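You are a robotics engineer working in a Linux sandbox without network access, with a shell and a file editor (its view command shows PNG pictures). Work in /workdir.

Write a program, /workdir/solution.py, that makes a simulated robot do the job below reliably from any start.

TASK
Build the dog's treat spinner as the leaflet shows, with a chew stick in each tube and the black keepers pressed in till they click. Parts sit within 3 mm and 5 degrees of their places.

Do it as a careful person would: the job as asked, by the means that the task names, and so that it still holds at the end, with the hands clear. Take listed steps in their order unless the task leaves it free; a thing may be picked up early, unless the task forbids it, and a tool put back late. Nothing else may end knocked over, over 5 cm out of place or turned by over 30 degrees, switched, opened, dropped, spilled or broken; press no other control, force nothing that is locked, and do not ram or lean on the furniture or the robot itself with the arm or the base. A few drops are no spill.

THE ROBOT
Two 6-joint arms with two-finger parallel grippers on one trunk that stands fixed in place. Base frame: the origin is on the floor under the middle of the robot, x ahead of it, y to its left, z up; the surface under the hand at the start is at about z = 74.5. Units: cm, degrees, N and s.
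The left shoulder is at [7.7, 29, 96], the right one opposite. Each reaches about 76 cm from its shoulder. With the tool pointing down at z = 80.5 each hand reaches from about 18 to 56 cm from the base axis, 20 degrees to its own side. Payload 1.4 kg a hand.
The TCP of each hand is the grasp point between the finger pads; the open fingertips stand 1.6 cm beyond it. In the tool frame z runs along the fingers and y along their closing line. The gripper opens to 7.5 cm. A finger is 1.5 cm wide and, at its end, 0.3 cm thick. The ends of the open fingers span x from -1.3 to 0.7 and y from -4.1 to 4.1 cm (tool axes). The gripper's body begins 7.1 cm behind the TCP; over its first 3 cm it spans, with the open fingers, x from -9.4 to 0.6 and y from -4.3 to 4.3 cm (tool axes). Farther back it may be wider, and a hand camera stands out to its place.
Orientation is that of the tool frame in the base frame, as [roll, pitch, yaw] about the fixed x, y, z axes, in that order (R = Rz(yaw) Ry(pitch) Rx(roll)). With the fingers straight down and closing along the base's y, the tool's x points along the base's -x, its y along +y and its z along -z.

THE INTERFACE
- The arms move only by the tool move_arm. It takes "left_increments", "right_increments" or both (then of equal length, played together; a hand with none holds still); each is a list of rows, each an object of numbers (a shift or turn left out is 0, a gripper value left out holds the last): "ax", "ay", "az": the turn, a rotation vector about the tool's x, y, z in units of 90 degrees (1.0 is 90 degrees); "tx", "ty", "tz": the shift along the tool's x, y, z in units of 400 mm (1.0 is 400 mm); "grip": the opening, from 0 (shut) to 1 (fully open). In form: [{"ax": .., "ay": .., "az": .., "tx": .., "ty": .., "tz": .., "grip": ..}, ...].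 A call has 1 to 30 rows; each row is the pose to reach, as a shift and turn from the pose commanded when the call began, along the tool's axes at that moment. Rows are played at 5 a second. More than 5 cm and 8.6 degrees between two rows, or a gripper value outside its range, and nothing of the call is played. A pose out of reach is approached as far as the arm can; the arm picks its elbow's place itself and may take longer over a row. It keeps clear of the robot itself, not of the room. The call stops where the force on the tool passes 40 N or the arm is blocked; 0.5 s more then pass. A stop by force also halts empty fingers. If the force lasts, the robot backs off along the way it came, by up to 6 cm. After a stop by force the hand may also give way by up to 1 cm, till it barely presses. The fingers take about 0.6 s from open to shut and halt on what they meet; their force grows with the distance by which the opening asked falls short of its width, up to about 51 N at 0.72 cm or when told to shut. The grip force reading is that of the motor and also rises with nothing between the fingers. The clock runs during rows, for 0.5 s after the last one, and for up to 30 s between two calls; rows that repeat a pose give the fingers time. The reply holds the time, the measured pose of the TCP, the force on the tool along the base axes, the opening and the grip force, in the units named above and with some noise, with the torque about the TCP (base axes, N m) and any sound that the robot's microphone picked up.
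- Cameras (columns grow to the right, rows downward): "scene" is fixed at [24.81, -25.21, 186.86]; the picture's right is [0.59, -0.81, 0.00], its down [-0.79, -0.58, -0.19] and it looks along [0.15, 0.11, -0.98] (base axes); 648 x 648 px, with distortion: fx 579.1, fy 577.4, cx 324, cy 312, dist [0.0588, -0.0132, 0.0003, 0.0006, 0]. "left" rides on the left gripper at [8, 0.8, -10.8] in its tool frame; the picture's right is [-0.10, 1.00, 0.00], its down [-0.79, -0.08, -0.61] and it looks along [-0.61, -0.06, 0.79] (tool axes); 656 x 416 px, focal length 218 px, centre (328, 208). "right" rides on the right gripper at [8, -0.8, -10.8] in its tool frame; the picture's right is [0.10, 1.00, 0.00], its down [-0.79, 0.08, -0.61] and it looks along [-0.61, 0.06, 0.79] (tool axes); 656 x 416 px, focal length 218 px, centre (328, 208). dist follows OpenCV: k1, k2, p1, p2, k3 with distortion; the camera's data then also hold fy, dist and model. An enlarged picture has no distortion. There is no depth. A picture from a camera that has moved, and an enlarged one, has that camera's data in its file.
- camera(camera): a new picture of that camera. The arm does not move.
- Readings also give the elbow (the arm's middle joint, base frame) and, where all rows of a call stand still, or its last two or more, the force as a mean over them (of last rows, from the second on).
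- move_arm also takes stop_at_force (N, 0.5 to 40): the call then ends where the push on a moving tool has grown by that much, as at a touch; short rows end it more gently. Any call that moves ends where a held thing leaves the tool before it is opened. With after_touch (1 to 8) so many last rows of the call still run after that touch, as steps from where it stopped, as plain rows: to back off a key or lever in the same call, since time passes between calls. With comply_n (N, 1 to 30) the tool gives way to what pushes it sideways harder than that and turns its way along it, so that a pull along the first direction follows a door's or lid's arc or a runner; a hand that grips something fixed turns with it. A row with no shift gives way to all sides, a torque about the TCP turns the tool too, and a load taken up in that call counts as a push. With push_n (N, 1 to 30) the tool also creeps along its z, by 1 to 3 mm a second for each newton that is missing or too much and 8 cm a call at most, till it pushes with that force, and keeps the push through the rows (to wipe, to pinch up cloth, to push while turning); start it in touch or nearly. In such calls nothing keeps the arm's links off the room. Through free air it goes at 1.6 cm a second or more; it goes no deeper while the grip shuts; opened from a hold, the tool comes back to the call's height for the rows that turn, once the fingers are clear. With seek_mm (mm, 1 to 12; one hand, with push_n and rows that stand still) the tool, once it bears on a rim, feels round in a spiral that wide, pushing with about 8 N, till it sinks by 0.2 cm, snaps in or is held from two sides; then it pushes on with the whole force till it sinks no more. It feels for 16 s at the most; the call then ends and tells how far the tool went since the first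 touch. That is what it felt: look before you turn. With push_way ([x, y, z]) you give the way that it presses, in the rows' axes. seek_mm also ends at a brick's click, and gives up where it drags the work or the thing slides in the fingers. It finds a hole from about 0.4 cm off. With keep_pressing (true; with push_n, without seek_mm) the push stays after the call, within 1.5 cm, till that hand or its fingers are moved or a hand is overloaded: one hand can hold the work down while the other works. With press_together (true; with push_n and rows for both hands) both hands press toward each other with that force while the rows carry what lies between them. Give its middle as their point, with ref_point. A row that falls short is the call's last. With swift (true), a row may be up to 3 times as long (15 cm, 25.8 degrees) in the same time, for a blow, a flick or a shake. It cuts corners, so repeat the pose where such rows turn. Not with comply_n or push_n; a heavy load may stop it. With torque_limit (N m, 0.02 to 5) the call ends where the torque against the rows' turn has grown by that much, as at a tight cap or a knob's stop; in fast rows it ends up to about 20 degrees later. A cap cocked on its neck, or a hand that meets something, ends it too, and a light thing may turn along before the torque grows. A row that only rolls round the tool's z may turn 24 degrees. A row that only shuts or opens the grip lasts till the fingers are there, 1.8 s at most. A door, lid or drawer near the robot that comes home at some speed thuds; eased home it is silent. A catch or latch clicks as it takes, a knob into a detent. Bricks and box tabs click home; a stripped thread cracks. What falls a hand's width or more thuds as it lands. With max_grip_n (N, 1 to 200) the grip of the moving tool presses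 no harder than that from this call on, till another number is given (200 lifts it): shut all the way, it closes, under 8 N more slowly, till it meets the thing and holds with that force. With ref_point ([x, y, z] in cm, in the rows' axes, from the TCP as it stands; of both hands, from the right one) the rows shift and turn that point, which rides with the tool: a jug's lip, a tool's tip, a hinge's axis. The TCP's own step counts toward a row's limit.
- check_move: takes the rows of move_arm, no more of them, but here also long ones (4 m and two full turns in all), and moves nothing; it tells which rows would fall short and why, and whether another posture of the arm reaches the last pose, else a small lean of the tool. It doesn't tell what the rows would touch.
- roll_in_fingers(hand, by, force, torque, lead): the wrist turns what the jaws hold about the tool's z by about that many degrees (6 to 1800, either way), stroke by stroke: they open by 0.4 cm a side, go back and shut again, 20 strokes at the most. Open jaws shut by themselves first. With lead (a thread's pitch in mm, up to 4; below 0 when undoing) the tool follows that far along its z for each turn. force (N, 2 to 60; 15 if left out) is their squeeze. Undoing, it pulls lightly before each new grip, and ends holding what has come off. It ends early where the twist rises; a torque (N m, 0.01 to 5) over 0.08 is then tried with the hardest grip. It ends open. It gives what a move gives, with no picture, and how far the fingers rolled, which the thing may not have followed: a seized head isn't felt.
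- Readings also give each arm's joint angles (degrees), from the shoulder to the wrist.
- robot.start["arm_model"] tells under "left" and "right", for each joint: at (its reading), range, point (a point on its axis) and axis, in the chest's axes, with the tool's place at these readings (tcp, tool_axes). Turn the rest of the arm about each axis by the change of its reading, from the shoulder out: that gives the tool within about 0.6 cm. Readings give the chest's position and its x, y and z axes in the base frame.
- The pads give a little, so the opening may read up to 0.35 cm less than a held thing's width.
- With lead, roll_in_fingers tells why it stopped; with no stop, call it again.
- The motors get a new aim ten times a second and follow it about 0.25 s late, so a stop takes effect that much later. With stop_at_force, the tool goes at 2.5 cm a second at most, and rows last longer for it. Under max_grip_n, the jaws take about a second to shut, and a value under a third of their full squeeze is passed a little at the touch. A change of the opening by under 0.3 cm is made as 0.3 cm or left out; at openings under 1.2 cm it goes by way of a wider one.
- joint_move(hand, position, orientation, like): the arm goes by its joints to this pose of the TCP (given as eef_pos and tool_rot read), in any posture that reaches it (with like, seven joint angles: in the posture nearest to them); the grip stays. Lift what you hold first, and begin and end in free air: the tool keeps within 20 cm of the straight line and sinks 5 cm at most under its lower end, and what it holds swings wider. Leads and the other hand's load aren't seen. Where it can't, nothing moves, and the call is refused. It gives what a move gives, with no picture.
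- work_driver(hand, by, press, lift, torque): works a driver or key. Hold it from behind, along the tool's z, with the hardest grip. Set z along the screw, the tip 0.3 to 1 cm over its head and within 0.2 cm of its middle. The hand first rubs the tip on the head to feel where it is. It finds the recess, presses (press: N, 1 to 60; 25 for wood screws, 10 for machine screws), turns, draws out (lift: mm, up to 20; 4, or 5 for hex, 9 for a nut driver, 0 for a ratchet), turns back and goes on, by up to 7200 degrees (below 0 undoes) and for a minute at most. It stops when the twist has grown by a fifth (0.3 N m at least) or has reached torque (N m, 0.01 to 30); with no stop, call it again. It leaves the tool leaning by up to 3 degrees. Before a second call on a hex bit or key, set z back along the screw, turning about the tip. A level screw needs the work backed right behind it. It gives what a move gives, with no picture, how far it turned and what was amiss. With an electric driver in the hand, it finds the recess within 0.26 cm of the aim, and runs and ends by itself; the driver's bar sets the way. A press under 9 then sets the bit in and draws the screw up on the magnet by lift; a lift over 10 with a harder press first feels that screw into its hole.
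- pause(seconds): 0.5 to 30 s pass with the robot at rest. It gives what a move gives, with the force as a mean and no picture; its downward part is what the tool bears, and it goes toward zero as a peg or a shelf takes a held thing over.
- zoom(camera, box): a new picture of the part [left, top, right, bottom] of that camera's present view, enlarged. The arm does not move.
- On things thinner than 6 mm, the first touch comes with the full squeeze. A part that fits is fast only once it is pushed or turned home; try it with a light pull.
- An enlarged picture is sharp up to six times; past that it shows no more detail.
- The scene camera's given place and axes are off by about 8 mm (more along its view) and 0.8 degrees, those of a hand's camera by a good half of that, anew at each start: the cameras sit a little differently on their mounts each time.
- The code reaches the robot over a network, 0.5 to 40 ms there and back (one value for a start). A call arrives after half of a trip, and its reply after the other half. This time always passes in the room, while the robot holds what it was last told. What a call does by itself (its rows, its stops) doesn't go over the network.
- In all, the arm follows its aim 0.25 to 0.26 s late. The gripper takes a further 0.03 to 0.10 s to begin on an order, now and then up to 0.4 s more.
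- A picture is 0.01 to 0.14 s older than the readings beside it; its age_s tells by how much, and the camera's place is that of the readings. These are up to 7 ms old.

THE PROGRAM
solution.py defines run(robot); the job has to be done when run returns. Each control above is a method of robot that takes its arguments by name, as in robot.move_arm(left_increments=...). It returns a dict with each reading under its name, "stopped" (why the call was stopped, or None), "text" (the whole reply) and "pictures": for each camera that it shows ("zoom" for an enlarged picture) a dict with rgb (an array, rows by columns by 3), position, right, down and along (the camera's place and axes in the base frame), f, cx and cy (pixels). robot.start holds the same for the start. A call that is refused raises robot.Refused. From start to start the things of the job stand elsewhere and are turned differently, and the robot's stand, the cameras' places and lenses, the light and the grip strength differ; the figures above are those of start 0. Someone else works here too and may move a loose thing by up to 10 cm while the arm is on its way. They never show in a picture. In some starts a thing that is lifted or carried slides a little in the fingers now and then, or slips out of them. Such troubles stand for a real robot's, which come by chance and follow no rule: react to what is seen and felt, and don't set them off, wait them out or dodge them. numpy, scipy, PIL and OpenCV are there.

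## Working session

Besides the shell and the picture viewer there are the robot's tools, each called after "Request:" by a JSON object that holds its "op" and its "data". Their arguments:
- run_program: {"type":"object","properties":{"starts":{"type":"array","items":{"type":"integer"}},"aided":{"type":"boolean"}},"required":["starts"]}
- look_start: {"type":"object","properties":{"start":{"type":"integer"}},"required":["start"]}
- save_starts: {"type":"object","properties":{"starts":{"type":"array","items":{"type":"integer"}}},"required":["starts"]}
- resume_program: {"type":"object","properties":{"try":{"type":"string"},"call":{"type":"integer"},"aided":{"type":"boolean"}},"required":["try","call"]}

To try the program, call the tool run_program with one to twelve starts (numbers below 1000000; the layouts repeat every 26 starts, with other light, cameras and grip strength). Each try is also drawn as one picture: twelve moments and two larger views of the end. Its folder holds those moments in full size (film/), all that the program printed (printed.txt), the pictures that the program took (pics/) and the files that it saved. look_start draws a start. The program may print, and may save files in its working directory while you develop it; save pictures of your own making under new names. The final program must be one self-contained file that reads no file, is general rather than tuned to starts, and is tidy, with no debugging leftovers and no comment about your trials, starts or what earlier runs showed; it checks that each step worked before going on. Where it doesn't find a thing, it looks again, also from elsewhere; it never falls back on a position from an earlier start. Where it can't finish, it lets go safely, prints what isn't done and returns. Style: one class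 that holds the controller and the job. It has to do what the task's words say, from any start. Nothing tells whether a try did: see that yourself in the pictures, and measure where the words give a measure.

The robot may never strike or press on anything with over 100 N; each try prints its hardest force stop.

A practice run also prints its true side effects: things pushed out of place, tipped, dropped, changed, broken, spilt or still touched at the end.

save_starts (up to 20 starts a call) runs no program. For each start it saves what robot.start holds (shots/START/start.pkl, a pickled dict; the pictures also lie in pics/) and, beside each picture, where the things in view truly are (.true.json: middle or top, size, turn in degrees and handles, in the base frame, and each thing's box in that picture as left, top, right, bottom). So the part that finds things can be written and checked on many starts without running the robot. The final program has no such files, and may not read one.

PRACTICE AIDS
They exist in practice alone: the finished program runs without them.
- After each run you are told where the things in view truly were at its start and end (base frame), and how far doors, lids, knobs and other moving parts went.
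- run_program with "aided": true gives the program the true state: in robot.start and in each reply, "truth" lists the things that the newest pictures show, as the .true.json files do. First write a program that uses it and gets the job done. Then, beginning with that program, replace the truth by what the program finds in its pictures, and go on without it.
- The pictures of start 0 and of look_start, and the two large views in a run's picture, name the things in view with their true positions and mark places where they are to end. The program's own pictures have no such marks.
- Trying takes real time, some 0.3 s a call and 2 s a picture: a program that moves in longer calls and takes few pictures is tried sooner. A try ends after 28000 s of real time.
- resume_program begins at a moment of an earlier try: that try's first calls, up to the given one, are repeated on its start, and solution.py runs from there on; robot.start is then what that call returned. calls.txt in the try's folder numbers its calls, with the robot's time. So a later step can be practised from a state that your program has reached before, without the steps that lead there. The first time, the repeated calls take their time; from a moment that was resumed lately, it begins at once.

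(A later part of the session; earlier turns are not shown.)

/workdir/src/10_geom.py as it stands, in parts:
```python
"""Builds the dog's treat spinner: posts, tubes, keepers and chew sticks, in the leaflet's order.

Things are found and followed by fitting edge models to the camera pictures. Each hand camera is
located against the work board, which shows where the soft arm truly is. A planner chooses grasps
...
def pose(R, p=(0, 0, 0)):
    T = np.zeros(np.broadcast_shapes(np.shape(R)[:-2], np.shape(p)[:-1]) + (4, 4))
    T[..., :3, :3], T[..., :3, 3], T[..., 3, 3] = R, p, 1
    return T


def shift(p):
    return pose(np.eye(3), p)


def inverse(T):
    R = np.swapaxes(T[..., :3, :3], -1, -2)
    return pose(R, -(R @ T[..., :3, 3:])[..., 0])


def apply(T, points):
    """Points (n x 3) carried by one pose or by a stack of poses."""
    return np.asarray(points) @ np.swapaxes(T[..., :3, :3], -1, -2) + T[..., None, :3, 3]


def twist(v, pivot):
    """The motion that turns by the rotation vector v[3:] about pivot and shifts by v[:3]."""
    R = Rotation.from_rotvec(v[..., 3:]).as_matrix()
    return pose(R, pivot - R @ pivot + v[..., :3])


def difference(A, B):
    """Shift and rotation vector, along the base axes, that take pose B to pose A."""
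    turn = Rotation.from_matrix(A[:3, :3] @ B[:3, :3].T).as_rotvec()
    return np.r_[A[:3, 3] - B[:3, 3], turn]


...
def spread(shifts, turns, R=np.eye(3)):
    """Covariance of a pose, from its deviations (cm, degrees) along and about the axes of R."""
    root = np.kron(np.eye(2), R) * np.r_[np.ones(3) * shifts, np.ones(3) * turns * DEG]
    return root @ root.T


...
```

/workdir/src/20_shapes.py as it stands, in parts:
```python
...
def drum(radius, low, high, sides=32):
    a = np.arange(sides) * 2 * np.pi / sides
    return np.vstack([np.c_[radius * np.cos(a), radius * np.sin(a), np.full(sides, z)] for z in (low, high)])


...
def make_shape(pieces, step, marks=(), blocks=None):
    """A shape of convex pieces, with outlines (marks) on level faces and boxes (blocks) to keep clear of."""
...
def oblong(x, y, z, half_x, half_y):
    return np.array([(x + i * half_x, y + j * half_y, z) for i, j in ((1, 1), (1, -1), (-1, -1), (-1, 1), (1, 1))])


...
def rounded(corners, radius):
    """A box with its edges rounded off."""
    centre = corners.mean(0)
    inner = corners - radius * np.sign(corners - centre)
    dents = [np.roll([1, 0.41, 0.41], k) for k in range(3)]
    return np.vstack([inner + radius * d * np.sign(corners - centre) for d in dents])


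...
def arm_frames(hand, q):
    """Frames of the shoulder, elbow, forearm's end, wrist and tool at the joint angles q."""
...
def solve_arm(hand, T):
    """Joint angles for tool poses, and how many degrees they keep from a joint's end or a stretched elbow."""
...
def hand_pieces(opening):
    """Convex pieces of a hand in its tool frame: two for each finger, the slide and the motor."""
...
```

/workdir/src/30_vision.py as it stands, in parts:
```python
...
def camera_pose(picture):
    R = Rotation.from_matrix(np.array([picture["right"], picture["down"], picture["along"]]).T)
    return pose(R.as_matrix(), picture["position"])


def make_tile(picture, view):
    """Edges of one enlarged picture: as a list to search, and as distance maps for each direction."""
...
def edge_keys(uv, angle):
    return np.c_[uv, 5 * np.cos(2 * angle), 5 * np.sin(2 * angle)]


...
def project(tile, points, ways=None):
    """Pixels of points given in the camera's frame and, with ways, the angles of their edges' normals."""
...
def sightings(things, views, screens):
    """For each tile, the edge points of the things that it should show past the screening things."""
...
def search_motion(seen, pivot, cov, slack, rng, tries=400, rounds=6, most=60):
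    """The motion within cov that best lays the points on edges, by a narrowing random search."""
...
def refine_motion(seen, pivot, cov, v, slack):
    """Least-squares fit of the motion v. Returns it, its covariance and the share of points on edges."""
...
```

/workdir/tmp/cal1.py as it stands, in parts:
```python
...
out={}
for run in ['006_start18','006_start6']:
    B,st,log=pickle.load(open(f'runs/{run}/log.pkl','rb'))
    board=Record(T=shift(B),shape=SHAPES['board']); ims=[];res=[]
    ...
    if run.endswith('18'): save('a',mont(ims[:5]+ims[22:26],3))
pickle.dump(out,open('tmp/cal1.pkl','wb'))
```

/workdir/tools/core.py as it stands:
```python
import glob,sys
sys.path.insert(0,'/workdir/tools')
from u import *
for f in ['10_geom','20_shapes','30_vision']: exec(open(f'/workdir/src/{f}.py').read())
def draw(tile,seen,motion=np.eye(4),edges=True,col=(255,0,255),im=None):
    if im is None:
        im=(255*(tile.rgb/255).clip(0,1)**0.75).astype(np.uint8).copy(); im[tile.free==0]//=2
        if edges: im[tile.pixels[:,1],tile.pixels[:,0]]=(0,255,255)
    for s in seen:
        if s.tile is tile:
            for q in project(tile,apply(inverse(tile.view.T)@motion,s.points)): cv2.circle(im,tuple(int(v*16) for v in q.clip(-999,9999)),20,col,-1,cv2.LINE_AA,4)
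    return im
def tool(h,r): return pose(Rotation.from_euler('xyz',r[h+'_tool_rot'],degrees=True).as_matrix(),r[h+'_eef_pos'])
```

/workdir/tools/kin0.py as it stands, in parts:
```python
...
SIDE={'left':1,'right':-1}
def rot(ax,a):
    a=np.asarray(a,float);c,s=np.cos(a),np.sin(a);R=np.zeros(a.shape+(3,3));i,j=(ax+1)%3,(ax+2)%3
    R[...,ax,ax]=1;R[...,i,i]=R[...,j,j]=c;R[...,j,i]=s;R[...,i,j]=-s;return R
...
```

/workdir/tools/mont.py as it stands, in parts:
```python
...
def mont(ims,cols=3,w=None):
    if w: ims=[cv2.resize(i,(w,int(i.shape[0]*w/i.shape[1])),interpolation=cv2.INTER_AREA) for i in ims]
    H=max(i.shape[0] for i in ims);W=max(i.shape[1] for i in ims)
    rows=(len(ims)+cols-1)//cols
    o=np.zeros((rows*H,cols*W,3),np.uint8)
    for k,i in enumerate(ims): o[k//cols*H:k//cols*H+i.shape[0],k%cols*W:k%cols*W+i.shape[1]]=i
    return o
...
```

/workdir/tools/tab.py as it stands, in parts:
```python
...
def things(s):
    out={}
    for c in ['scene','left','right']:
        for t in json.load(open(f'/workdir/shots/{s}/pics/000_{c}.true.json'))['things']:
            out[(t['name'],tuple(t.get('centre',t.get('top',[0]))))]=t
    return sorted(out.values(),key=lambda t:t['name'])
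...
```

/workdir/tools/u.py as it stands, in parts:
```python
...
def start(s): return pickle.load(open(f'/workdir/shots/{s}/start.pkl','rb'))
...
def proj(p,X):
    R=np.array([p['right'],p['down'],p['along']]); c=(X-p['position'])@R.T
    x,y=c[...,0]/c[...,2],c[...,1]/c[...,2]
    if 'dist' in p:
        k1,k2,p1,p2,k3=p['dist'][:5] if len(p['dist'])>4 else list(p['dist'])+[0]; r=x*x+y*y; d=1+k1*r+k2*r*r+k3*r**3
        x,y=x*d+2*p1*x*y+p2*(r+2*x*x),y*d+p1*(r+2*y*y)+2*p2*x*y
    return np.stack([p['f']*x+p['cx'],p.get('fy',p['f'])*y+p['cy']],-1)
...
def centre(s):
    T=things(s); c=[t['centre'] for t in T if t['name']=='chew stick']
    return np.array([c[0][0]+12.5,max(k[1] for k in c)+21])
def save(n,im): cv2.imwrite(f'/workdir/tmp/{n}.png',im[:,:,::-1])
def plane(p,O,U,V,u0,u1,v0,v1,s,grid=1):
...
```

View /workdir/tmp/a.png

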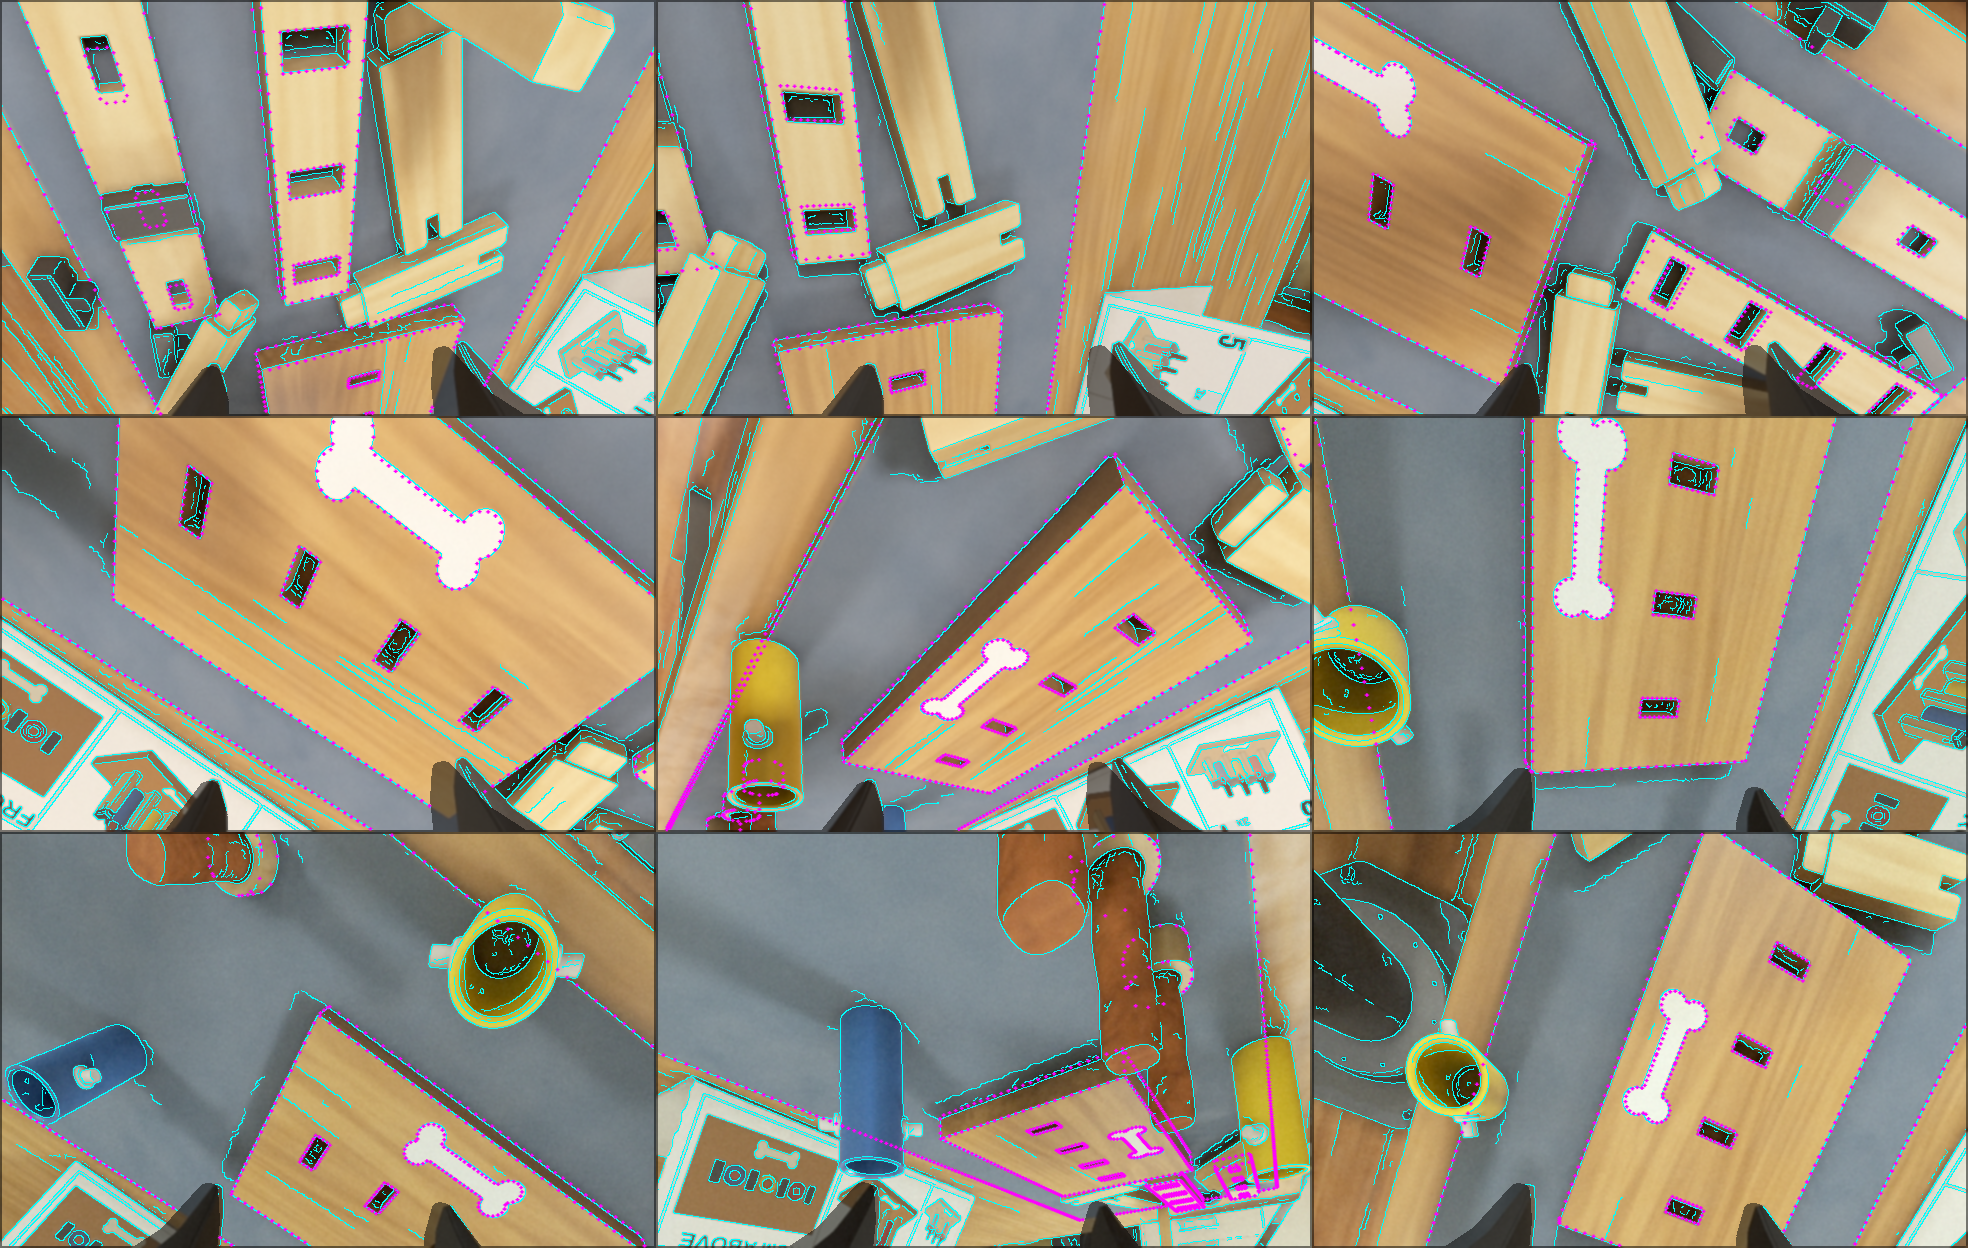

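```bash
cd /workdir; cat > tmp/cal2.py <<'E'
import sys,time; sys.path.insert(0,'tools')
from core import *
rng=np.random.default_rng(0)
P=dict(board=dict(pitch=6.16,mx=1.425,my=.625,px=-4,pw=2.2,p0=18.8,p1=39.7,ph=1.6,kx=-12.5,kw=2,k0=18.7,k1=39.4,kh=1.1,py=21,pp=5.5,ky=20.7,kp=5.55,phx=1.5,phy=.7,khx=.52,khy=.88,cr=1.6,ch=2,bx=-5.6,br=.9,bdx=.76,bdy=3.3,bb=.72,ci=1.12),
 post=dict(sl=.45,sb=4.1,ch=.25,sh=-4.6,tx=1.4,ty=.6,tc=.3,w=2,t=.9),keeper=dict(w=2,t=.9,u=-.2,tx=.42,ty=.8),tube=dict(r=1.9,pz=2.25,pr=.4,pl=3,cr=.7,cl=2.1,ri=1.55))
def mk(kind,p,step=None):
    p=Record(**p)
    if kind=='board':
        pieces=[box(17,41,(-.8,0)),box(8.5,13.5,(0,2.2)),box((p.px-p.pw,p.px+p.pw),(p.p0,p.p1),(0,p.ph)),box((p.kx-p.kw,p.kx+p.kw),(p.k0,p.k1),(0,p.kh))]+[drum(p.cr,0,p.ch)+c for c in CUPS]
        bone=np.vstack([arc(p.br,2.2,148,-93)+(p.bdx,p.bdy,0),(p.bb,0,2.2)]); bone[-2,0]=p.bb
        marks=[oblong(0,y*p.pitch,2.2,p.mx,p.my) for y in(1.5,.5,-.5,-1.5)]+[oblong(p.px,p.py+k*p.pp,p.ph,p.phx,p.phy) for k in range(4)]+[oblong(p.kx,p.ky+k*p.kp,p.kh,p.khx,p.khy) for k in range(4)]
        marks+=[bone*(i,j,1)+p.bx*X for i in(1,-1) for j in(1,-1)]+[arc(p.ci,p.ch)+c for c in CUPS]
        return make_shape(pieces,step or .7,marks)
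    if kind=='post':
        prong=np.vstack([box((p.sl,p.w),p.t,(p.sb,6.2-p.ch)),box((p.sl+p.ch,p.w),p.t,(p.sb,6.2))])
        tenon=np.vstack([box(p.tx,p.ty,(-6.2+p.tc,p.sh)),box(p.tx-p.tc,p.ty-p.tc,(-6.2,p.sh))])
        return make_shape([box(p.w,p.t,(p.sh,p.sb)),prong,prong*(-1,1,1),tenon],step or .2)
    if kind=='keeper':
        s=make_shape([rounded(box(p.w,p.t,(p.u,1.2)),.15),np.vstack([box(p.tx,p.ty,(-1.05,p.u)),box(p.tx-.15,p.ty,(-1.2,p.u))])],step or .15); s.crease[:]=False; return s
    lay=rot(0,90*DEG)
    return make_shape([drum(p.r,-4.75,4.75,48)]+[drum(r,s*a,s*b,16)@lay+p.pz*Z for s in(1,-1) for r,a,b in((p.pr,p.cl,p.pl),(p.cr,1.75,p.cl))],step or .15,[arc(p.ri,4.75)])
KIND={'forked post':'post','axle keeper':'keeper','treat tube':'tube','chew stick':'stick'}
cal=pickle.load(open('tmp/cal1.pkl','rb')); worlds=[]
for run,s in [('006_start18',18),('006_start6',6)]:
    B,st,log=pickle.load(open(f'runs/{run}/log.pkl','rb'))
    W=[Record(T=shift(B),shape=SHAPES['board'],kind='board')]; views=[]
    for k,h,T,C,VT,sc,c,piv in cal[run]:
        view=Record(T=VT,blinds=[apply(inverse(C)@T,q) for q in hand_pieces(7.5)],screens=[],blur=0.03); view.tiles=[make_tile(log[k+j][2],view) for j in(0,1)]; views.append(view)
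    for t in things(s):
        if t['name'] not in KIND: continue
        kind=KIND[t['name']]; th=Record(kind=kind,shape=SHAPES[kind],T=shift(t['centre'])); c=np.array(t['centre'])
        if kind!='stick':
            vs=sorted([v for v in views if len(sightings([th],[v],[th]))],key=lambda v:np.linalg.norm(v.T[:3,3]-c))[:4]
            best=(-1,)
            for yaw in range(0,360,30):
              for roll in ([0,90] if t['tilt']>20 else [0]):
                th.T=pose(rot(2,yaw*DEG)@rot(0,t['tilt']*DEG)@rot(2,roll*DEG),c); seen=sightings([th],vs,[th,W[0]]); cov=spread(.1,[8,8,12] if t['tilt']>20 else [1,1,12])
                v=search_motion(seen,c,cov,.5,rng,100,4,30); v,_,sc=refine_motion(seen,c,cov,v,.2)
                if sc>best[0]: best=(sc,twist(v,c)@th.T)
            th.T=best[1]; print(kind,c,th.T[:3,3],'%.2f'%best[0],th.T[2,:3])
        W.append(th)
    worlds.append((W,views))
    for v in views:
        for t in v.tiles: t.maps=None; t.rgb=t.rgb.astype(np.uint8)
names=[(k,n) for k in P for n in P[k]]
for it in range(7):
    sh={k:mk(k,P[k]) for k in P}; dP={}
    for k in P:
        d=[]
        for n in P[k]:
            q=dict(P[k]); q[n]+=0.02; s2=mk(k,q,0.01); key=lambda s:np.c_[s.points,0.3*np.abs(s.ways),0.1*(s.faces[0]+s.faces[1])]
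            D=s2.points[cKDTree(key(s2)).query(key(sh[k]))[1]]-sh[k].points; D-=(D*sh[k].ways).sum(1,keepdims=True)*sh[k].ways; D[np.linalg.norm(D,axis=1)>0.08]=0; d.append(D/0.02)
        dP[k]=(np.array(d),cKDTree(sh[k].points))
    idx={};n=len(names)
    for W,views in worlds:
        for o in W[1:]+views: idx[id(o)]=n; n+=6
    H=np.eye(n)*1.0; g=np.zeros(n); ss=[]
    for W,views in worlds:
        for o in W:
            if o.kind in sh: o.shape=sh[o.kind]
        for o in W:
            if o.kind not in sh: continue
            for s in sightings([o],views,W):
                tile=s.tile;R=tile.view.T[:3,:3];e=tile.view.T[:3,3]; local=(s.points-e)@R; uv,angle=project(tile,local,s.ways@R)
                away,k=tile.tree.query(edge_keys(uv,angle)); ac=np.c_[np.cos(angle),np.sin(angle)]; miss=((tile.tree.data[k,:2]-uv)*ac).sum(1); scale=tile.f/local[:,2]
                slope=np.c_[ac,-(ac*(uv-tile.centre)).sum(1)/tile.f]@R.T*scale[:,None]
                lim=1.5+[.4,.25,.15,.1,.05,.03,.03][it]*scale; w=(away<lim+2)*np.maximum(1-(miss/lim)**2,0)**2*(scale>(6 if o.kind=='board' else 15))
                cols=[i for i,x in enumerate(names) if x[0]==o.kind]+list(range(idx[id(tile.view)],idx[id(tile.view)]+6))
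                j=dP[o.kind][1].query(apply(inverse(o.T),s.points))[1]
                J=[np.einsum('pnk,nk->np',dP[o.kind][0][:,j],slope@o.T[:3,:3]),-slope,-np.cross(s.points-e,slope)]
                if o.kind!='board': cols+=list(range(idx[id(o)],idx[id(o)]+6)); J+=[slope,np.cross(s.points-o.T[:3,3],slope)]
                J=np.hstack(J); H[np.ix_(cols,cols)]+=(J.T*w)@J; g[cols]+=J.T@(w*miss); ss.append(miss[w>0])
    x=np.linalg.solve(H,g); print(it,np.concatenate(ss).std(),len(np.concatenate(ss)))
    for i,(k,nn) in enumerate(names): P[k][nn]+=x[i]
    for W,views in worlds:
        for o in W[1:]+views: o.T=twist(x[idx[id(o)]:][:6],o.T[:3,3])@o.T
for k in P: print(k,' '.join('%s=%.3f'%kv for kv in P[k].items()))
pickle.dump([([(o.kind,o.T) for o in W],[v.T for v in views]) for W,views in worlds],open('tmp/cal2.pkl','wb'))
E
time python3 tmp/cal2.py
```

```text
keeper [43.1 33.9 76.2] [43.12 34.11 76.08] 0.64 [0.08 1.   0.05]
keeper [32.6 19.  75.8] [32.5  19.1  75.56] 0.73 [-0.05  0.94 -0.33]
keeper [38.2 23.7 76.6] [38.2  23.92 76.45] 0.88 [-0.01  0.    1.  ]
keeper [36.7 13.9 76.2] [36.67 13.92 76.28] 0.47 [0.06 1.   0.01]
post [50.4 33.  81.5] [50.48 33.22 81.34] 0.62 [-0.  0.  1.]
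post [52.9 24.6 76.2] [52.93 24.79 76.2 ] 0.89 [ 0.03  1.   -0.  ]
post [54.8 15.3 76.2] [54.8  15.39 76.22] 0.67 [0.01 1.   0.01]
post [38.2 12.5 77.4] [38.16 12.56 77.46] 0.30 [-0.17  0.98 -0.11]
tube [ 35.3 -50.9  76.4] [ 35.3  -51.15  76.39] 0.71 [0.02 1.   0.01]
tube [34.1 -9.3 80. ] [34.1  -9.21 80.04] 0.86 [-0.01  0.    1.  ]
tube [ 54.1 -28.6  80. ] [ 54.17 -28.65  79.91] 0.78 [ 0.   -0.01  1.  ]
keeper [54.9 35.3 76.2] [54.95 35.53 76.16] 0.88 [-0.02  1.   -0.  ]
keeper [42.7 20.8 76.2] [42.68 21.01 76.16] 0.79 [ 0.01  1.   -0.02]
keeper [37.3 11.6 76.2] [37.29 11.59 76.21] 0.80 [0.03 1.   0.05]
keeper [52.6 20.7 76.2] [52.6  20.89 76.18] 0.90 [-0.03  1.    0.01]
post [32.4 38.  75.9] [32.36 38.21 75.85] 0.85 [-0.21  0.98 -0.04]
post [34.8 26.3 76.9] [34.79 26.51 76.81] 0.81 [-0.09  0.96 -0.28]
post [56.  26.  76.2] [56.04 26.22 76.17] 0.92 [0.   1.   0.01]
post [39.8  3.2 76.2] [39.81  3.19 76.23] 0.94 [ 0.01  1.   -0.01]
tube [ 52.6 -50.9  76.4] [ 52.66 -51.1   76.34] 0.70 [ 1.   -0.03 -0.02]
tube [ 34.6 -10.7  80. ] [ 34.63 -10.68  80.  ] 0.78 [-0.01  0.    1.  ]
tube [ 52.7 -31.4  80. ] [ 52.72 -31.5   80.06] 0.81 [0. 0. 1.]
0 1.2684858438723776 107683
1 0.7994576403167565 107486
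2 0.6506302070300543 106816
3 0.6012442290280056 106070
4 0.5399011386425857 104826
5 0.5050093382750612 103434
6 0.5047581050672062 103660
board pitch=6.204 mx=1.409 my=0.606 px=-3.980 pw=2.209 p0=18.531 p1=39.581 ph=1.614 kx=-12.516 kw=2.000 k0=18.524 k1=39.583 kh=1.060 py=20.787 pp=5.517 ky=20.776 kp=5.519 phx=1.464 phy=0.659 khx=0.488 khy=0.866 cr=1.663 ch=2.016 bx=-5.687 br=0.943 bdx=0.766 bdy=3.341 bb=0.756 ci=1.120
post sl=0.437 sb=4.219 ch=0.217 sh=-4.582 tx=1.397 ty=0.620 tc=0.136 w=1.999 t=0.884
keeper w=1.974 t=0.865 u=-0.174 tx=0.396 ty=0.776
tube r=1.899 pz=2.090 pr=0.415 pl=2.996 cr=0.732 cl=1.995 ri=1.535
real	1m41.510s
user	2m39.192s
sys	0m11.034s
```

```bash
cd /workdir; cat > tmp/cal3.py <<'E'
import sys,time; sys.path.insert(0,'tools')
from core import *
cal=pickle.load(open('tmp/cal1.pkl','rb')); c2=pickle.load(open('tmp/cal2.pkl','rb'))
for (run,res),(W,VT) in zip(cal.items(),c2):
  for hand in SIDE:
    rows=[];Q=[];DQ=[];JJ=[];D=[];MM=[];G=[]
    for (k,h,T,C,_,sc,c,piv),V in zip(res,VT):
        if h!=hand: continue
        q=solve_arm(h,T)[0]; M=inverse(T)@C
        J=np.array([difference(arm_frames(h,q+1e-4*e)[-1]@M,C)/1e-4 for e in np.eye(6)]).T
        def pot(q):
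            F=arm_frames(h,q); return 1.5*(F[0][2,3]+F[1][2,3])/2+1.0*(F[1][2,3]+F[2][2,3])/2+.45*F[2][2,3]+.4*F[3][2,3]+0.7*(F[4]@[-4,0,-9,1])[2]
        G.append([-(pot(q+1e-4*e)-pot(q))/1e-4*0.098 for e in np.eye(6)])
        Q.append(q);JJ.append(J);D.append(difference(V,C));MM.append(np.kron(np.eye(2),C[:3,:3]))
    Q,JJ,D,MM,G=map(np.array,(Q,JJ,D,MM,G)); S=np.sign(np.diff(Q,axis=0,prepend=Q[:1]))
    w=np.r_[[1/.1]*3,[1/(.3*DEG)]*3]
    print(run,hand)
    for name,blocks,pri in [('off+mount',[JJ,MM],[]),('+grav',[JJ,MM,JJ*G[:,None,:]],[3*DEG]*6),('+dir',[JJ,MM,JJ*S[:,None,:]],[DEG]*6),('+grav+gsign',[JJ,MM,JJ*G[:,None,:],JJ*np.tanh(G/0.1)[:,None,:]],[3*DEG]*6+[DEG]*6),('+grav+dir',[JJ,MM,JJ*G[:,None,:],JJ*S[:,None,:]],[3*DEG]*6+[DEG]*6)]:
        A=np.concatenate(blocks,2); pr=np.r_[[2*DEG]*6,[.3]*3,[.4*DEG]*3,pri]
        Aw=(A*w[:,None]).reshape(-1,A.shape[2]); x=np.linalg.solve(Aw.T@Aw+np.diag(pr**-2),Aw.T@(D*w).ravel()); r=D-A@x
        print('  ',name.ljust(12),'res',r[:,:3].std(0),r[:,3:].std(0)/DEG,'jres',np.linalg.solve(JJ,r[...,None])[...,0].std(0)/DEG)
        if 'grav+' in name: print('       off',x[:6]/DEG,'m',x[6:9],x[9:12]/DEG,x[12:]/DEG)
E
python3 tmp/cal3.py
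```

```text
006_start18 left
   off+mount    res [0.09 0.09 0.09] [0.18 0.17 0.13] jres [0.16 0.35 0.46 0.31 0.2  0.12]
   +grav        res [0.08 0.1  0.06] [0.19 0.16 0.13] jres [0.16 0.35 0.45 0.32 0.2  0.13]
   +dir         res [0.09 0.09 0.09] [0.18 0.16 0.12] jres [0.16 0.35 0.47 0.31 0.2  0.12]
   +grav+gsign  res [0.08 0.1  0.05] [0.2  0.16 0.13] jres [0.16 0.35 0.45 0.33 0.2  0.12]
       off [-0.99 -0.76  0.56 -1.06  1.7  -2.05] m [-0.35  0.45  0.39] [ 0.2  -0.04  0.25] [ 0.    0.08 -0.   -0.12 -0.08  0.3   0.   -0.19  0.14  0.19  0.04  0.33]
   +grav+dir    res [0.08 0.09 0.05] [0.19 0.16 0.12] jres [0.16 0.35 0.46 0.31 0.2  0.13]
       off [-0.99 -0.97  0.92 -1.02  1.7  -2.05] m [-0.35  0.45  0.39] [ 0.2  -0.04  0.26] [ 0.    0.08 -0.04  0.25 -0.02  1.16  0.02 -0.04 -0.01  0.04 -0.03 -0.05]
006_start18 right
   off+mount    res [0.06 0.07 0.05] [0.13 0.14 0.15] jres [0.12 0.13 0.29 0.26 0.13 0.11]
   +grav        res [0.06 0.06 0.05] [0.1  0.11 0.14] jres [0.12 0.13 0.28 0.27 0.1  0.09]
   +dir         res [0.06 0.05 0.05] [0.12 0.15 0.14] jres [0.1  0.13 0.29 0.28 0.12 0.12]
   +grav+gsign  res [0.06 0.06 0.05] [0.09 0.1  0.13] jres [0.12 0.13 0.28 0.24 0.1  0.07]
       off [-0.18 -0.08 -1.03  0.18  0.47  1.01] m [-0.15  0.05 -0.47] [-0.73 -0.2  -0.13] [ 0.    0.01  0.24 -0.02 -0.14  0.41  0.   -0.02 -0.26  0.16  0.13  0.46]
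   +grav+dir    res [0.06 0.05 0.05] [0.11 0.12 0.13] jres [0.1  0.12 0.27 0.27 0.11 0.1 ]
       off [-0.18 -0.13 -1.22  0.16  0.49  1.  ] m [-0.15  0.07 -0.5 ] [-0.73 -0.2  -0.13] [ 0.    0.01  0.24  0.21  0.36  2.   -0.06 -0.02 -0.   -0.   -0.01  0.03]
006_start6 left
   off+mount    res [0.06 0.06 0.12] [0.21 0.12 0.12] jres [0.11 0.12 0.35 0.29 0.23 0.1 ]
   +grav        res [0.06 0.06 0.09] [0.19 0.1  0.12] jres [0.12 0.14 0.32 0.23 0.2  0.11]
   +dir         res [0.06 0.06 0.11] [0.21 0.12 0.1 ] jres [0.11 0.11 0.34 0.28 0.23 0.1 ]
   +grav+gsign  res [0.05 0.06 0.09] [0.19 0.1  0.12] jres [0.12 0.14 0.32 0.22 0.2  0.1 ]
       off [-0.21 -0.45 -0.23 -0.12  1.16  2.26] m [-0.16  0.5  -0.42] [-0.35  0.06  0.01] [ 0.    0.07  0.1   0.21 -1.16  0.41  0.   -0.11 -0.06  0.16  0.12  0.45]
   +grav+dir    res [0.06 0.06 0.09] [0.19 0.1  0.1 ] jres [0.11 0.13 0.32 0.24 0.2  0.1 ]
       off [-0.2  -0.5  -0.13 -0.11  1.18  2.26] m [-0.16  0.52 -0.44] [-0.35  0.05  0.  ] [ 0.    0.06  0.07  0.41 -0.75  1.19 -0.02 -0.05 -0.05 -0.03 -0.04 -0.05]
006_start6 right
   off+mount    res [0.14 0.08 0.18] [0.32 0.15 0.15] jres [0.12 0.41 1.01 0.71 0.27 0.26]
   +grav        res [0.12 0.09 0.1 ] [0.26 0.24 0.17] jres [0.14 0.46 0.89 0.7  0.22 0.28]
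   +dir         res [0.11 0.07 0.14] [0.31 0.22 0.19] jres [0.11 0.37 0.84 0.68 0.25 0.28]
   +grav+gsign  res [0.12 0.1  0.1 ] [0.25 0.23 0.17] jres [0.14 0.46 0.89 0.68 0.22 0.28]
       off [ 0.48  0.91 -2.78  1.22 -1.35  0.56] m [ 0.16 -0.14 -0.01] [ 0.53 -0.25 -0.3 ] [ 0.   -0.06  0.52 -0.35 -1.42  0.34  0.    0.23 -0.69  0.19  0.03  0.37]
   +grav+dir    res [0.1  0.08 0.1 ] [0.28 0.22 0.2 ] jres [0.12 0.39 0.8  0.68 0.21 0.3 ]
       off [ 0.48  0.99 -3.31  1.28 -1.33  0.55] m [ 0.17 -0.14 -0.02] [ 0.53 -0.25 -0.3 ] [ 0.   -0.04  0.49 -0.13 -1.13  2.83 -0.07  0.06  0.17  0.03  0.01  0.1 ]
```

```bash
cd /workdir; cat > tmp/cal4.py <<'E'
import sys,time; sys.path.insert(0,'tools')
from core import *
from scipy.optimize import least_squares
cal=pickle.load(open('tmp/cal1.pkl','rb')); c2=pickle.load(open('tmp/cal2.pkl','rb'))
arms=[]
for (run,res),(W,VT) in zip(cal.items(),c2):
  B,st,log=pickle.load(open(f'runs/{run}/log.pkl','rb'))
  for hand in SIDE:
    R=[(r,V) for r,V in zip(res,VT) if r[1]==hand]; M=inverse(R[0][0][2])@R[0][0][3]
    Q=[solve_arm(hand,r[3]@inverse(M))[0] for r,V in R]; w=np.r_[[1/.1]*3,[1/(.2*DEG)]*3]
    f=lambda x:np.concatenate([difference(arm_frames(hand,q+np.r_[x[:5],0])[-1]@M@twist(x[5:],np.zeros(3)),V)*w for q,(r,V) in zip(Q,R)])
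    x=least_squares(f,np.zeros(11),loss='soft_l1').x; Mt=M@twist(x[5:],np.zeros(3))
    view=Record(T=Mt,blinds=[],screens=[],blur=0); view.tiles=[]
    for j in(0,1):
        p=dict(log[R[0][0][0]+j][2]); p['rgb']=np.median([log[r[0]+j][2]['rgb'] for r,V in R],0); view.tiles.append(make_tile(p,view))
    arms.append((view,Mt))
print(M)
def mk(p,step=.1):
    return make_shape([np.vstack([box((p[1],p[0]),(s*(3.75+p[6]),s*(3.75+p[2])),(p[3],p[3])),box((p[4],p[0]),(s*(3.75+p[7]),s*(3.75+p[5])),(-.9,-.9))]) for s in(1,-1)],step)
p=np.array([.6,-.6,.2,1.6,-3,.75,0,0]); rng=np.random.default_rng(0); piv=np.array([-4.4,0,0])
def fit(p,show=False,search=False):
    sh=mk(p); sh.crease[:]=False; k=sh.points[:,2]>-0.85; sh.points,sh.ways,sh.crease,sh.faces=sh.points[k],sh.ways[k],sh.crease[k],[f[k] for f in sh.faces]
    th=Record(T=np.eye(4),shape=sh); tot=0; ims=[]
    for view,Mt in arms:
        seen=sightings([th],[view],[th]); cov=spread(.04,[.1,.1,3])
        v=search_motion(seen,piv,cov,.3,rng) if search else np.zeros(6)
        v,c,sc=refine_motion(seen,piv,cov,v,.1)
        if search: view.T=inverse(twist(v*[0,0,0,0,0,1],piv))@view.T
        for s in seen:
            uv,a=project(s.tile,apply(inverse(view.T)@twist(v,piv),s.points),s.ways@view.T[:3,:3]); k=s.tile.tree.query(edge_keys(uv,a))[1]; m=((s.tile.tree.data[k,:2]-uv)*np.c_[np.cos(a),np.sin(a)]).sum(1); tot+=np.minimum(m*m,4).mean()
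        tot+=0.02*(v[:3]**2).sum()/.04**2
        if show: print(sc,v[:3],v[3:]/DEG); ims.append(cv2.resize(draw(view.tiles[1],seen,twist(v,piv),False)[320:,150:540],None,fx=2.4,fy=2.4))
    if show: return ims
    return tot
fit(p,search=True); fit(p,search=True); best=fit(p); print(best)
for d in [.08,.04,.04,.02,.02]:
    for i in [0,2,3,5,6,7]:
        for s in(1,-1):
            q=p.copy(); q[i]+=s*d; e=fit(q)
            if e<best: best,p=e,q
print(best,p); ims=fit(p,True)
pic=start(2)['pictures']['scene']; a=plane(pic,[0,0,89.2],[0,-1,0],[1,0,0],-75,60,-20,50,6.9,10)
pic=start(11)['pictures']['scene']; b=plane(pic,[50.7,-12.5-21,75.3],[1,0,0],[0,0,1],0,60,-5,45,9,5)
pic=start(4)['pictures']['scene']; c=plane(pic,[0,0,89.2],[0,-1,0],[1,0,0],-60,0,-10,40,6.5,5)
save('a',mont(ims+[a,mont([b,c],2)[:,:936]],2))
E
python3 tmp/cal4.py
```

```text
[[  0.1   -0.79  -0.61   8.06]
 [  1.     0.08   0.06  -0.73]
 [ -0.    -0.61   0.79 -10.68]
 [  0.     0.     0.     1.  ]]
7.278842035301875
1.481168634445583 [ 0.58 -0.6   0.28  1.44 -3.    0.71  0.02  0.16]
1.0 [ 0.06 -0.06 -0.14] [ 0.01  0.07 -0.26]
1.0 [ 0.01 -0.01  0.04] [-0.01 -0.01 -0.05]
1.0 [ 0.05  0.01 -0.03] [0.02 0.02 0.07]
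1.0 [-0.08 -0.01  0.17] [ 0.01 -0.07  0.14]
```

View /workdir/tmp/a.png

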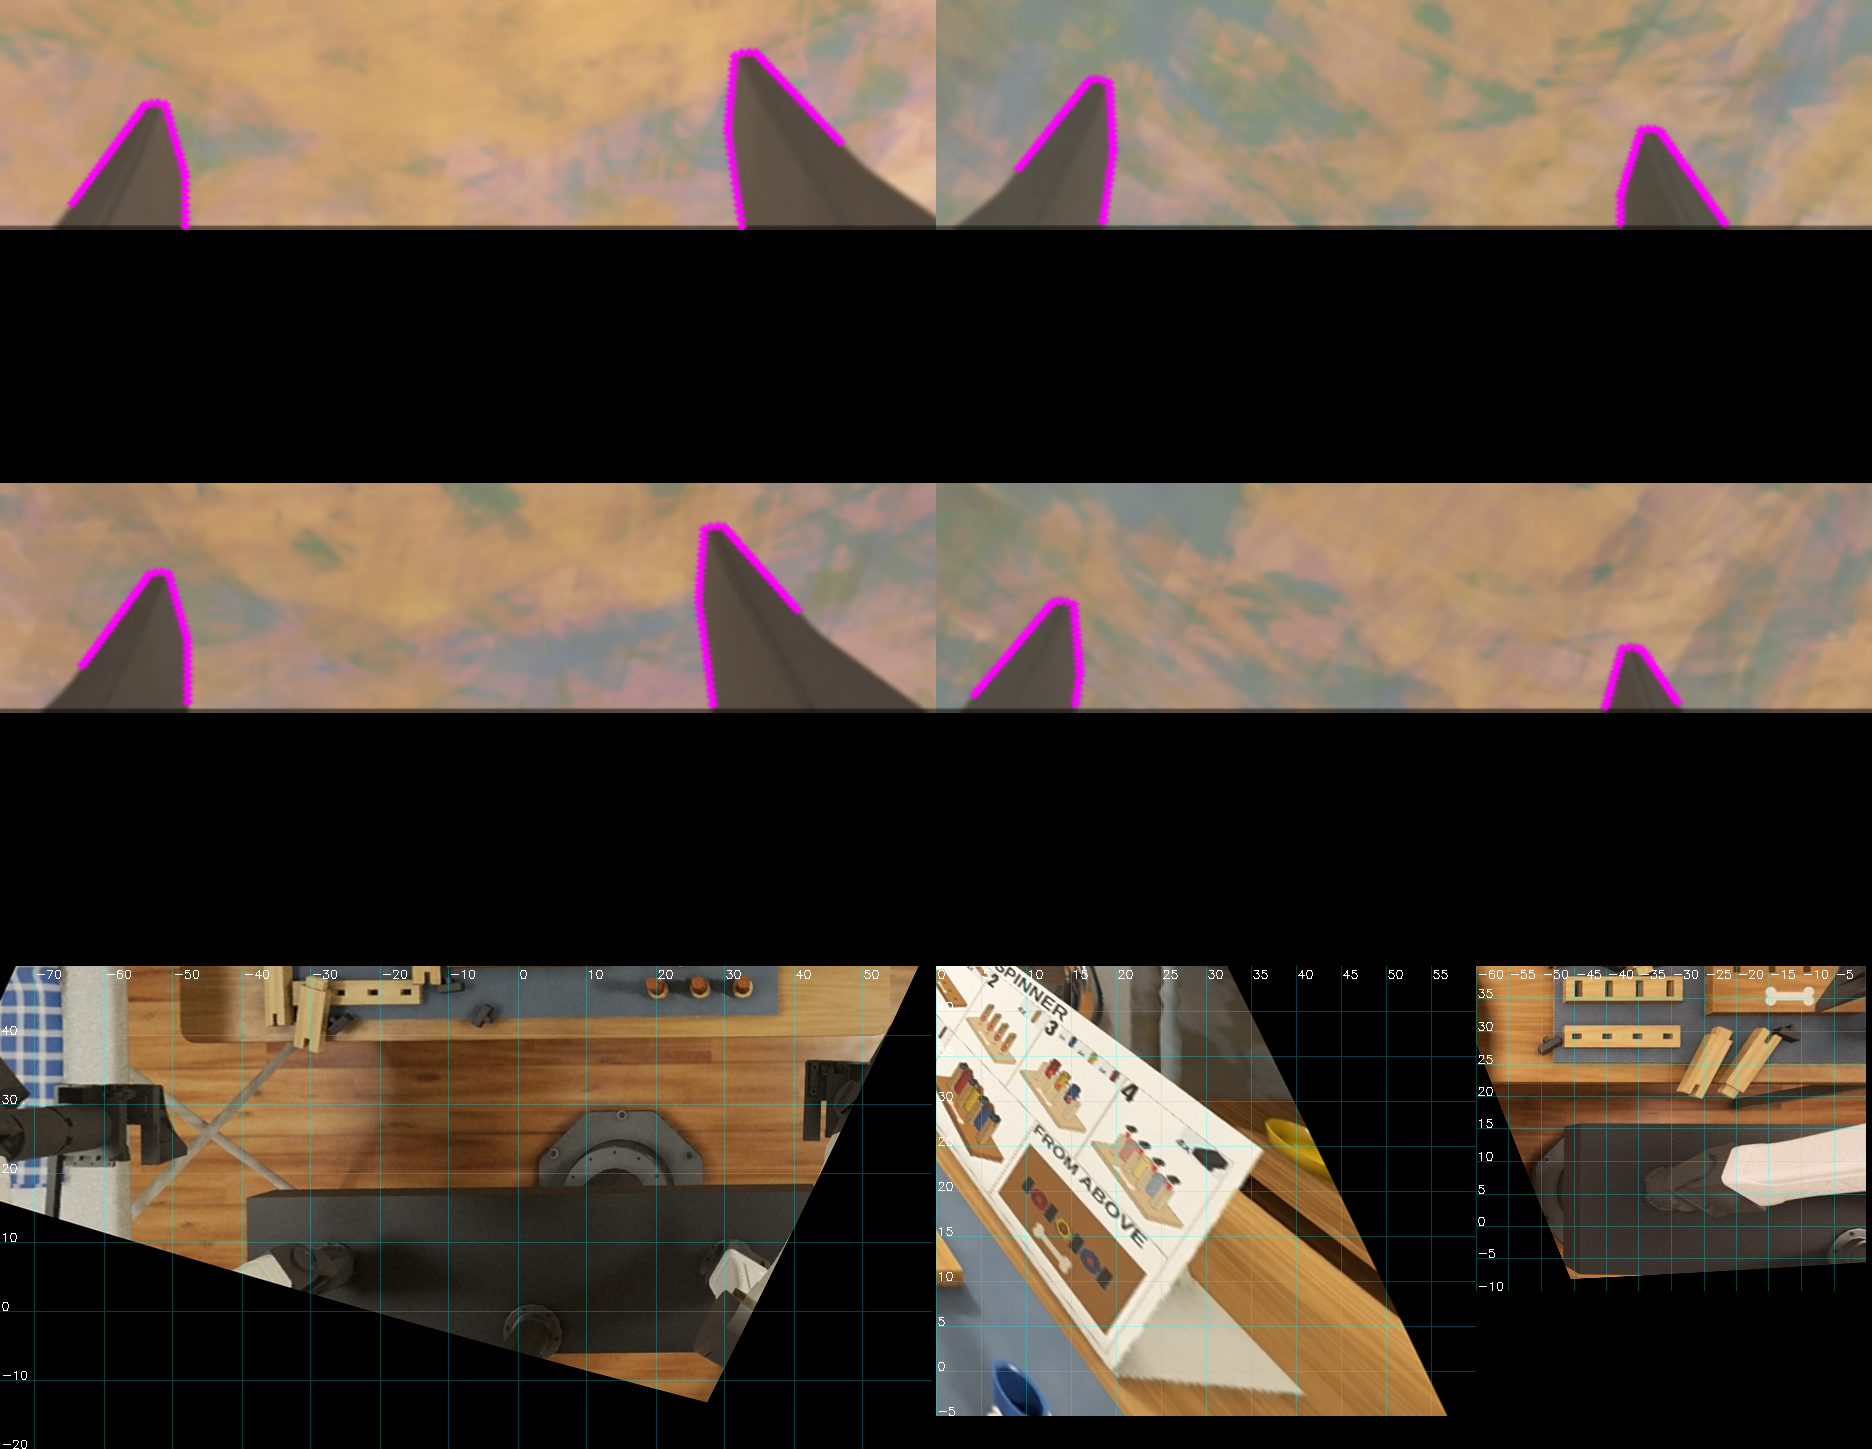

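```bash
cd /workdir; python3 - <<'E'
import sys,time; sys.path.insert(0,'tools')
from core import *
cal=pickle.load(open('tmp/cal1.pkl','rb'))
for run,res in cal.items():
  B,st,log=pickle.load(open(f'runs/{run}/log.pkl','rb'))
  for hand in SIDE:
    R=[r for r in res if r[1]==hand]; M0=inverse(tool(hand,st))@camera_pose(st['pictures'][hand])
    D=np.array([difference(inverse(r[2])@r[3],M0) for r in R]); print(run,hand,M0[:3,3],D[:,:3].mean(0),D[:,:3].std(0),D[:,3:].mean(0)/DEG,D[:,3:].std(0)/DEG)
    def jq(r): q=r[hand+'_joint angles'];s=SIDE[hand]; return np.radians([-s*q[0],q[1],q[3]-90,q[4]-90,s*(q[5]-90),s*q[6]])
    D=np.array([difference(inverse(arm_frames(hand,jq(log[r[0]][1]))[-1])@r[3],M0) for r in R]); print('    fk',M0[:3,3]+D[:,:3].mean(0),D[:,:3].std(0),D[:,3:].mean(0)/DEG,D[:,3:].std(0)/DEG)
for s in [0,2,5,7,8,9,14,20,21,22,24]:
    p=start(s)['pictures']['scene']; B=np.r_[centre(s),75.3]
    def c(P):
        u,v=proj(p,np.array(P,float)).astype(int).clip(1,646); return '%3d %3d %3d'%tuple(np.median(p['rgb'][v-1:v+2,u-1:u+2].reshape(-1,3),0))
    T=things(s)
    print(s,'mat',c(B+[14,10,0]),'|bone',c(B+[-5.7,3.3,2.2]),'|tab',c(B+[22,30,-.8]),'|base',c(B+[5,8,2.2]),'|rack',c(B+[-4,23.5,1.6]),'|k',' ,'.join(c(np.array(t['centre'])+[0,0,.5]) for t in T if t['name'][0]=='a')[:25],'|st',[c(np.array(t['centre'])+[0,0,4.6]) for t in T if t['name'][0]=='c'][2])
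E
```

```text
006_start18 left [  7.94   0.84 -10.84] [ 0.01 -0.01 -0.01] [0.02 0.02 0.01] [ 0.01 -0.01 -0.03] [0.04 0.04 0.03]
    fk [  7.96   0.83 -10.83] [0.02 0.01 0.02] [-0.   -0.03 -0.01] [0.05 0.05 0.04]
006_start18 right [  8.1   -0.72 -10.71] [-0.03  0.    0.01] [0.02 0.02 0.01] [ 0.06 -0.01  0.02] [0.04 0.05 0.03]
    fk [  8.07  -0.72 -10.7 ] [0.02 0.02 0.02] [0.06 0.   0.02] [0.06 0.06 0.04]
006_start6 left [  7.95   0.83 -10.82] [ 0.    0.   -0.01] [0.01 0.02 0.01] [-0.03  0.02  0.01] [0.03 0.03 0.03]
    fk [  7.95   0.83 -10.83] [0.02 0.02 0.02] [-0.02  0.03  0.01] [0.04 0.04 0.05]
006_start6 right [  8.08  -0.71 -10.69] [-0.01 -0.02 -0.01] [0.02 0.01 0.02] [ 0.    0.04 -0.03] [0.03 0.03 0.02]
    fk [  8.08  -0.72 -10.69] [0.02 0.02 0.02] [ 0.02  0.05 -0.04] [0.04 0.04 0.05]
0 mat 110 117 130 |bone 225 201 174 |tab 199 153  93 |base 153 103  53 |rack 215 187 133 |k  59  53  47 , 65  68  74  |st  88  80  86
2 mat  84  91  96 |bone 205 196 172 |tab 156 115  65 |base 164 119  62 |rack 187 160 106 |k  51  50  45 , 27  27  21  |st 151  83  40
5 mat  93 101 104 |bone 224 216 188 |tab 186 136  74 |base 181 131  71 |rack 214 183 120 |k  86  84  72 , 42  34  25  |st  77  33   9
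7 mat  92  96 102 |bone 172 117  64 |tab 153 107  63 |base 174 120  64 |rack 198 159 103 |k  52  53  54 , 57  59  62  |st  91  94  99
8 mat 100 108 115 |bone 227 210 174 |tab 210 199 177 |base 193 141  79 |rack 215 186 123 |k 117 111 104 , 19  19  17  |st 117  85  72
9 mat 104 110 116 |bone 245 229 200 |tab 190 135  76 |base 196 138  76 |rack 215 173 110 |k  77  71  65 , 40  36  33  |st 172 100  59
14 mat  92  99 102 |bone 133  91  44 |tab 172 133  73 |base 169 127  65 |rack 170 147  93 |k 171 141  97 , 43  40  33  |st  91  75  65
20 mat  86  92  97 |bone 204 188 162 |tab 168 122  71 |base 169 118  65 |rack 197 166 114 |k  65  61  57 , 73  66  60  |st  96  48  24
21 mat 102 108 111 |bone 190 135  71 |tab 195 144  78 |base 198 141  73 |rack 224 187 122 |k  70  73  74 , 70  66  60  |st 106  97  94
22 mat 136 140 148 |bone 255 251 227 |tab 255 244 226 |base 249 180  99 |rack 226 175 110 |k  85  72  63 , 82  73  68  |st 131 124 124
24 mat 118 132 138 |bone 255 255 232 |tab 225 174 100 |base 218 163  85 |rack 245 217 144 |k  92  88  78 , 63  57  50  |st 170 101  63
```

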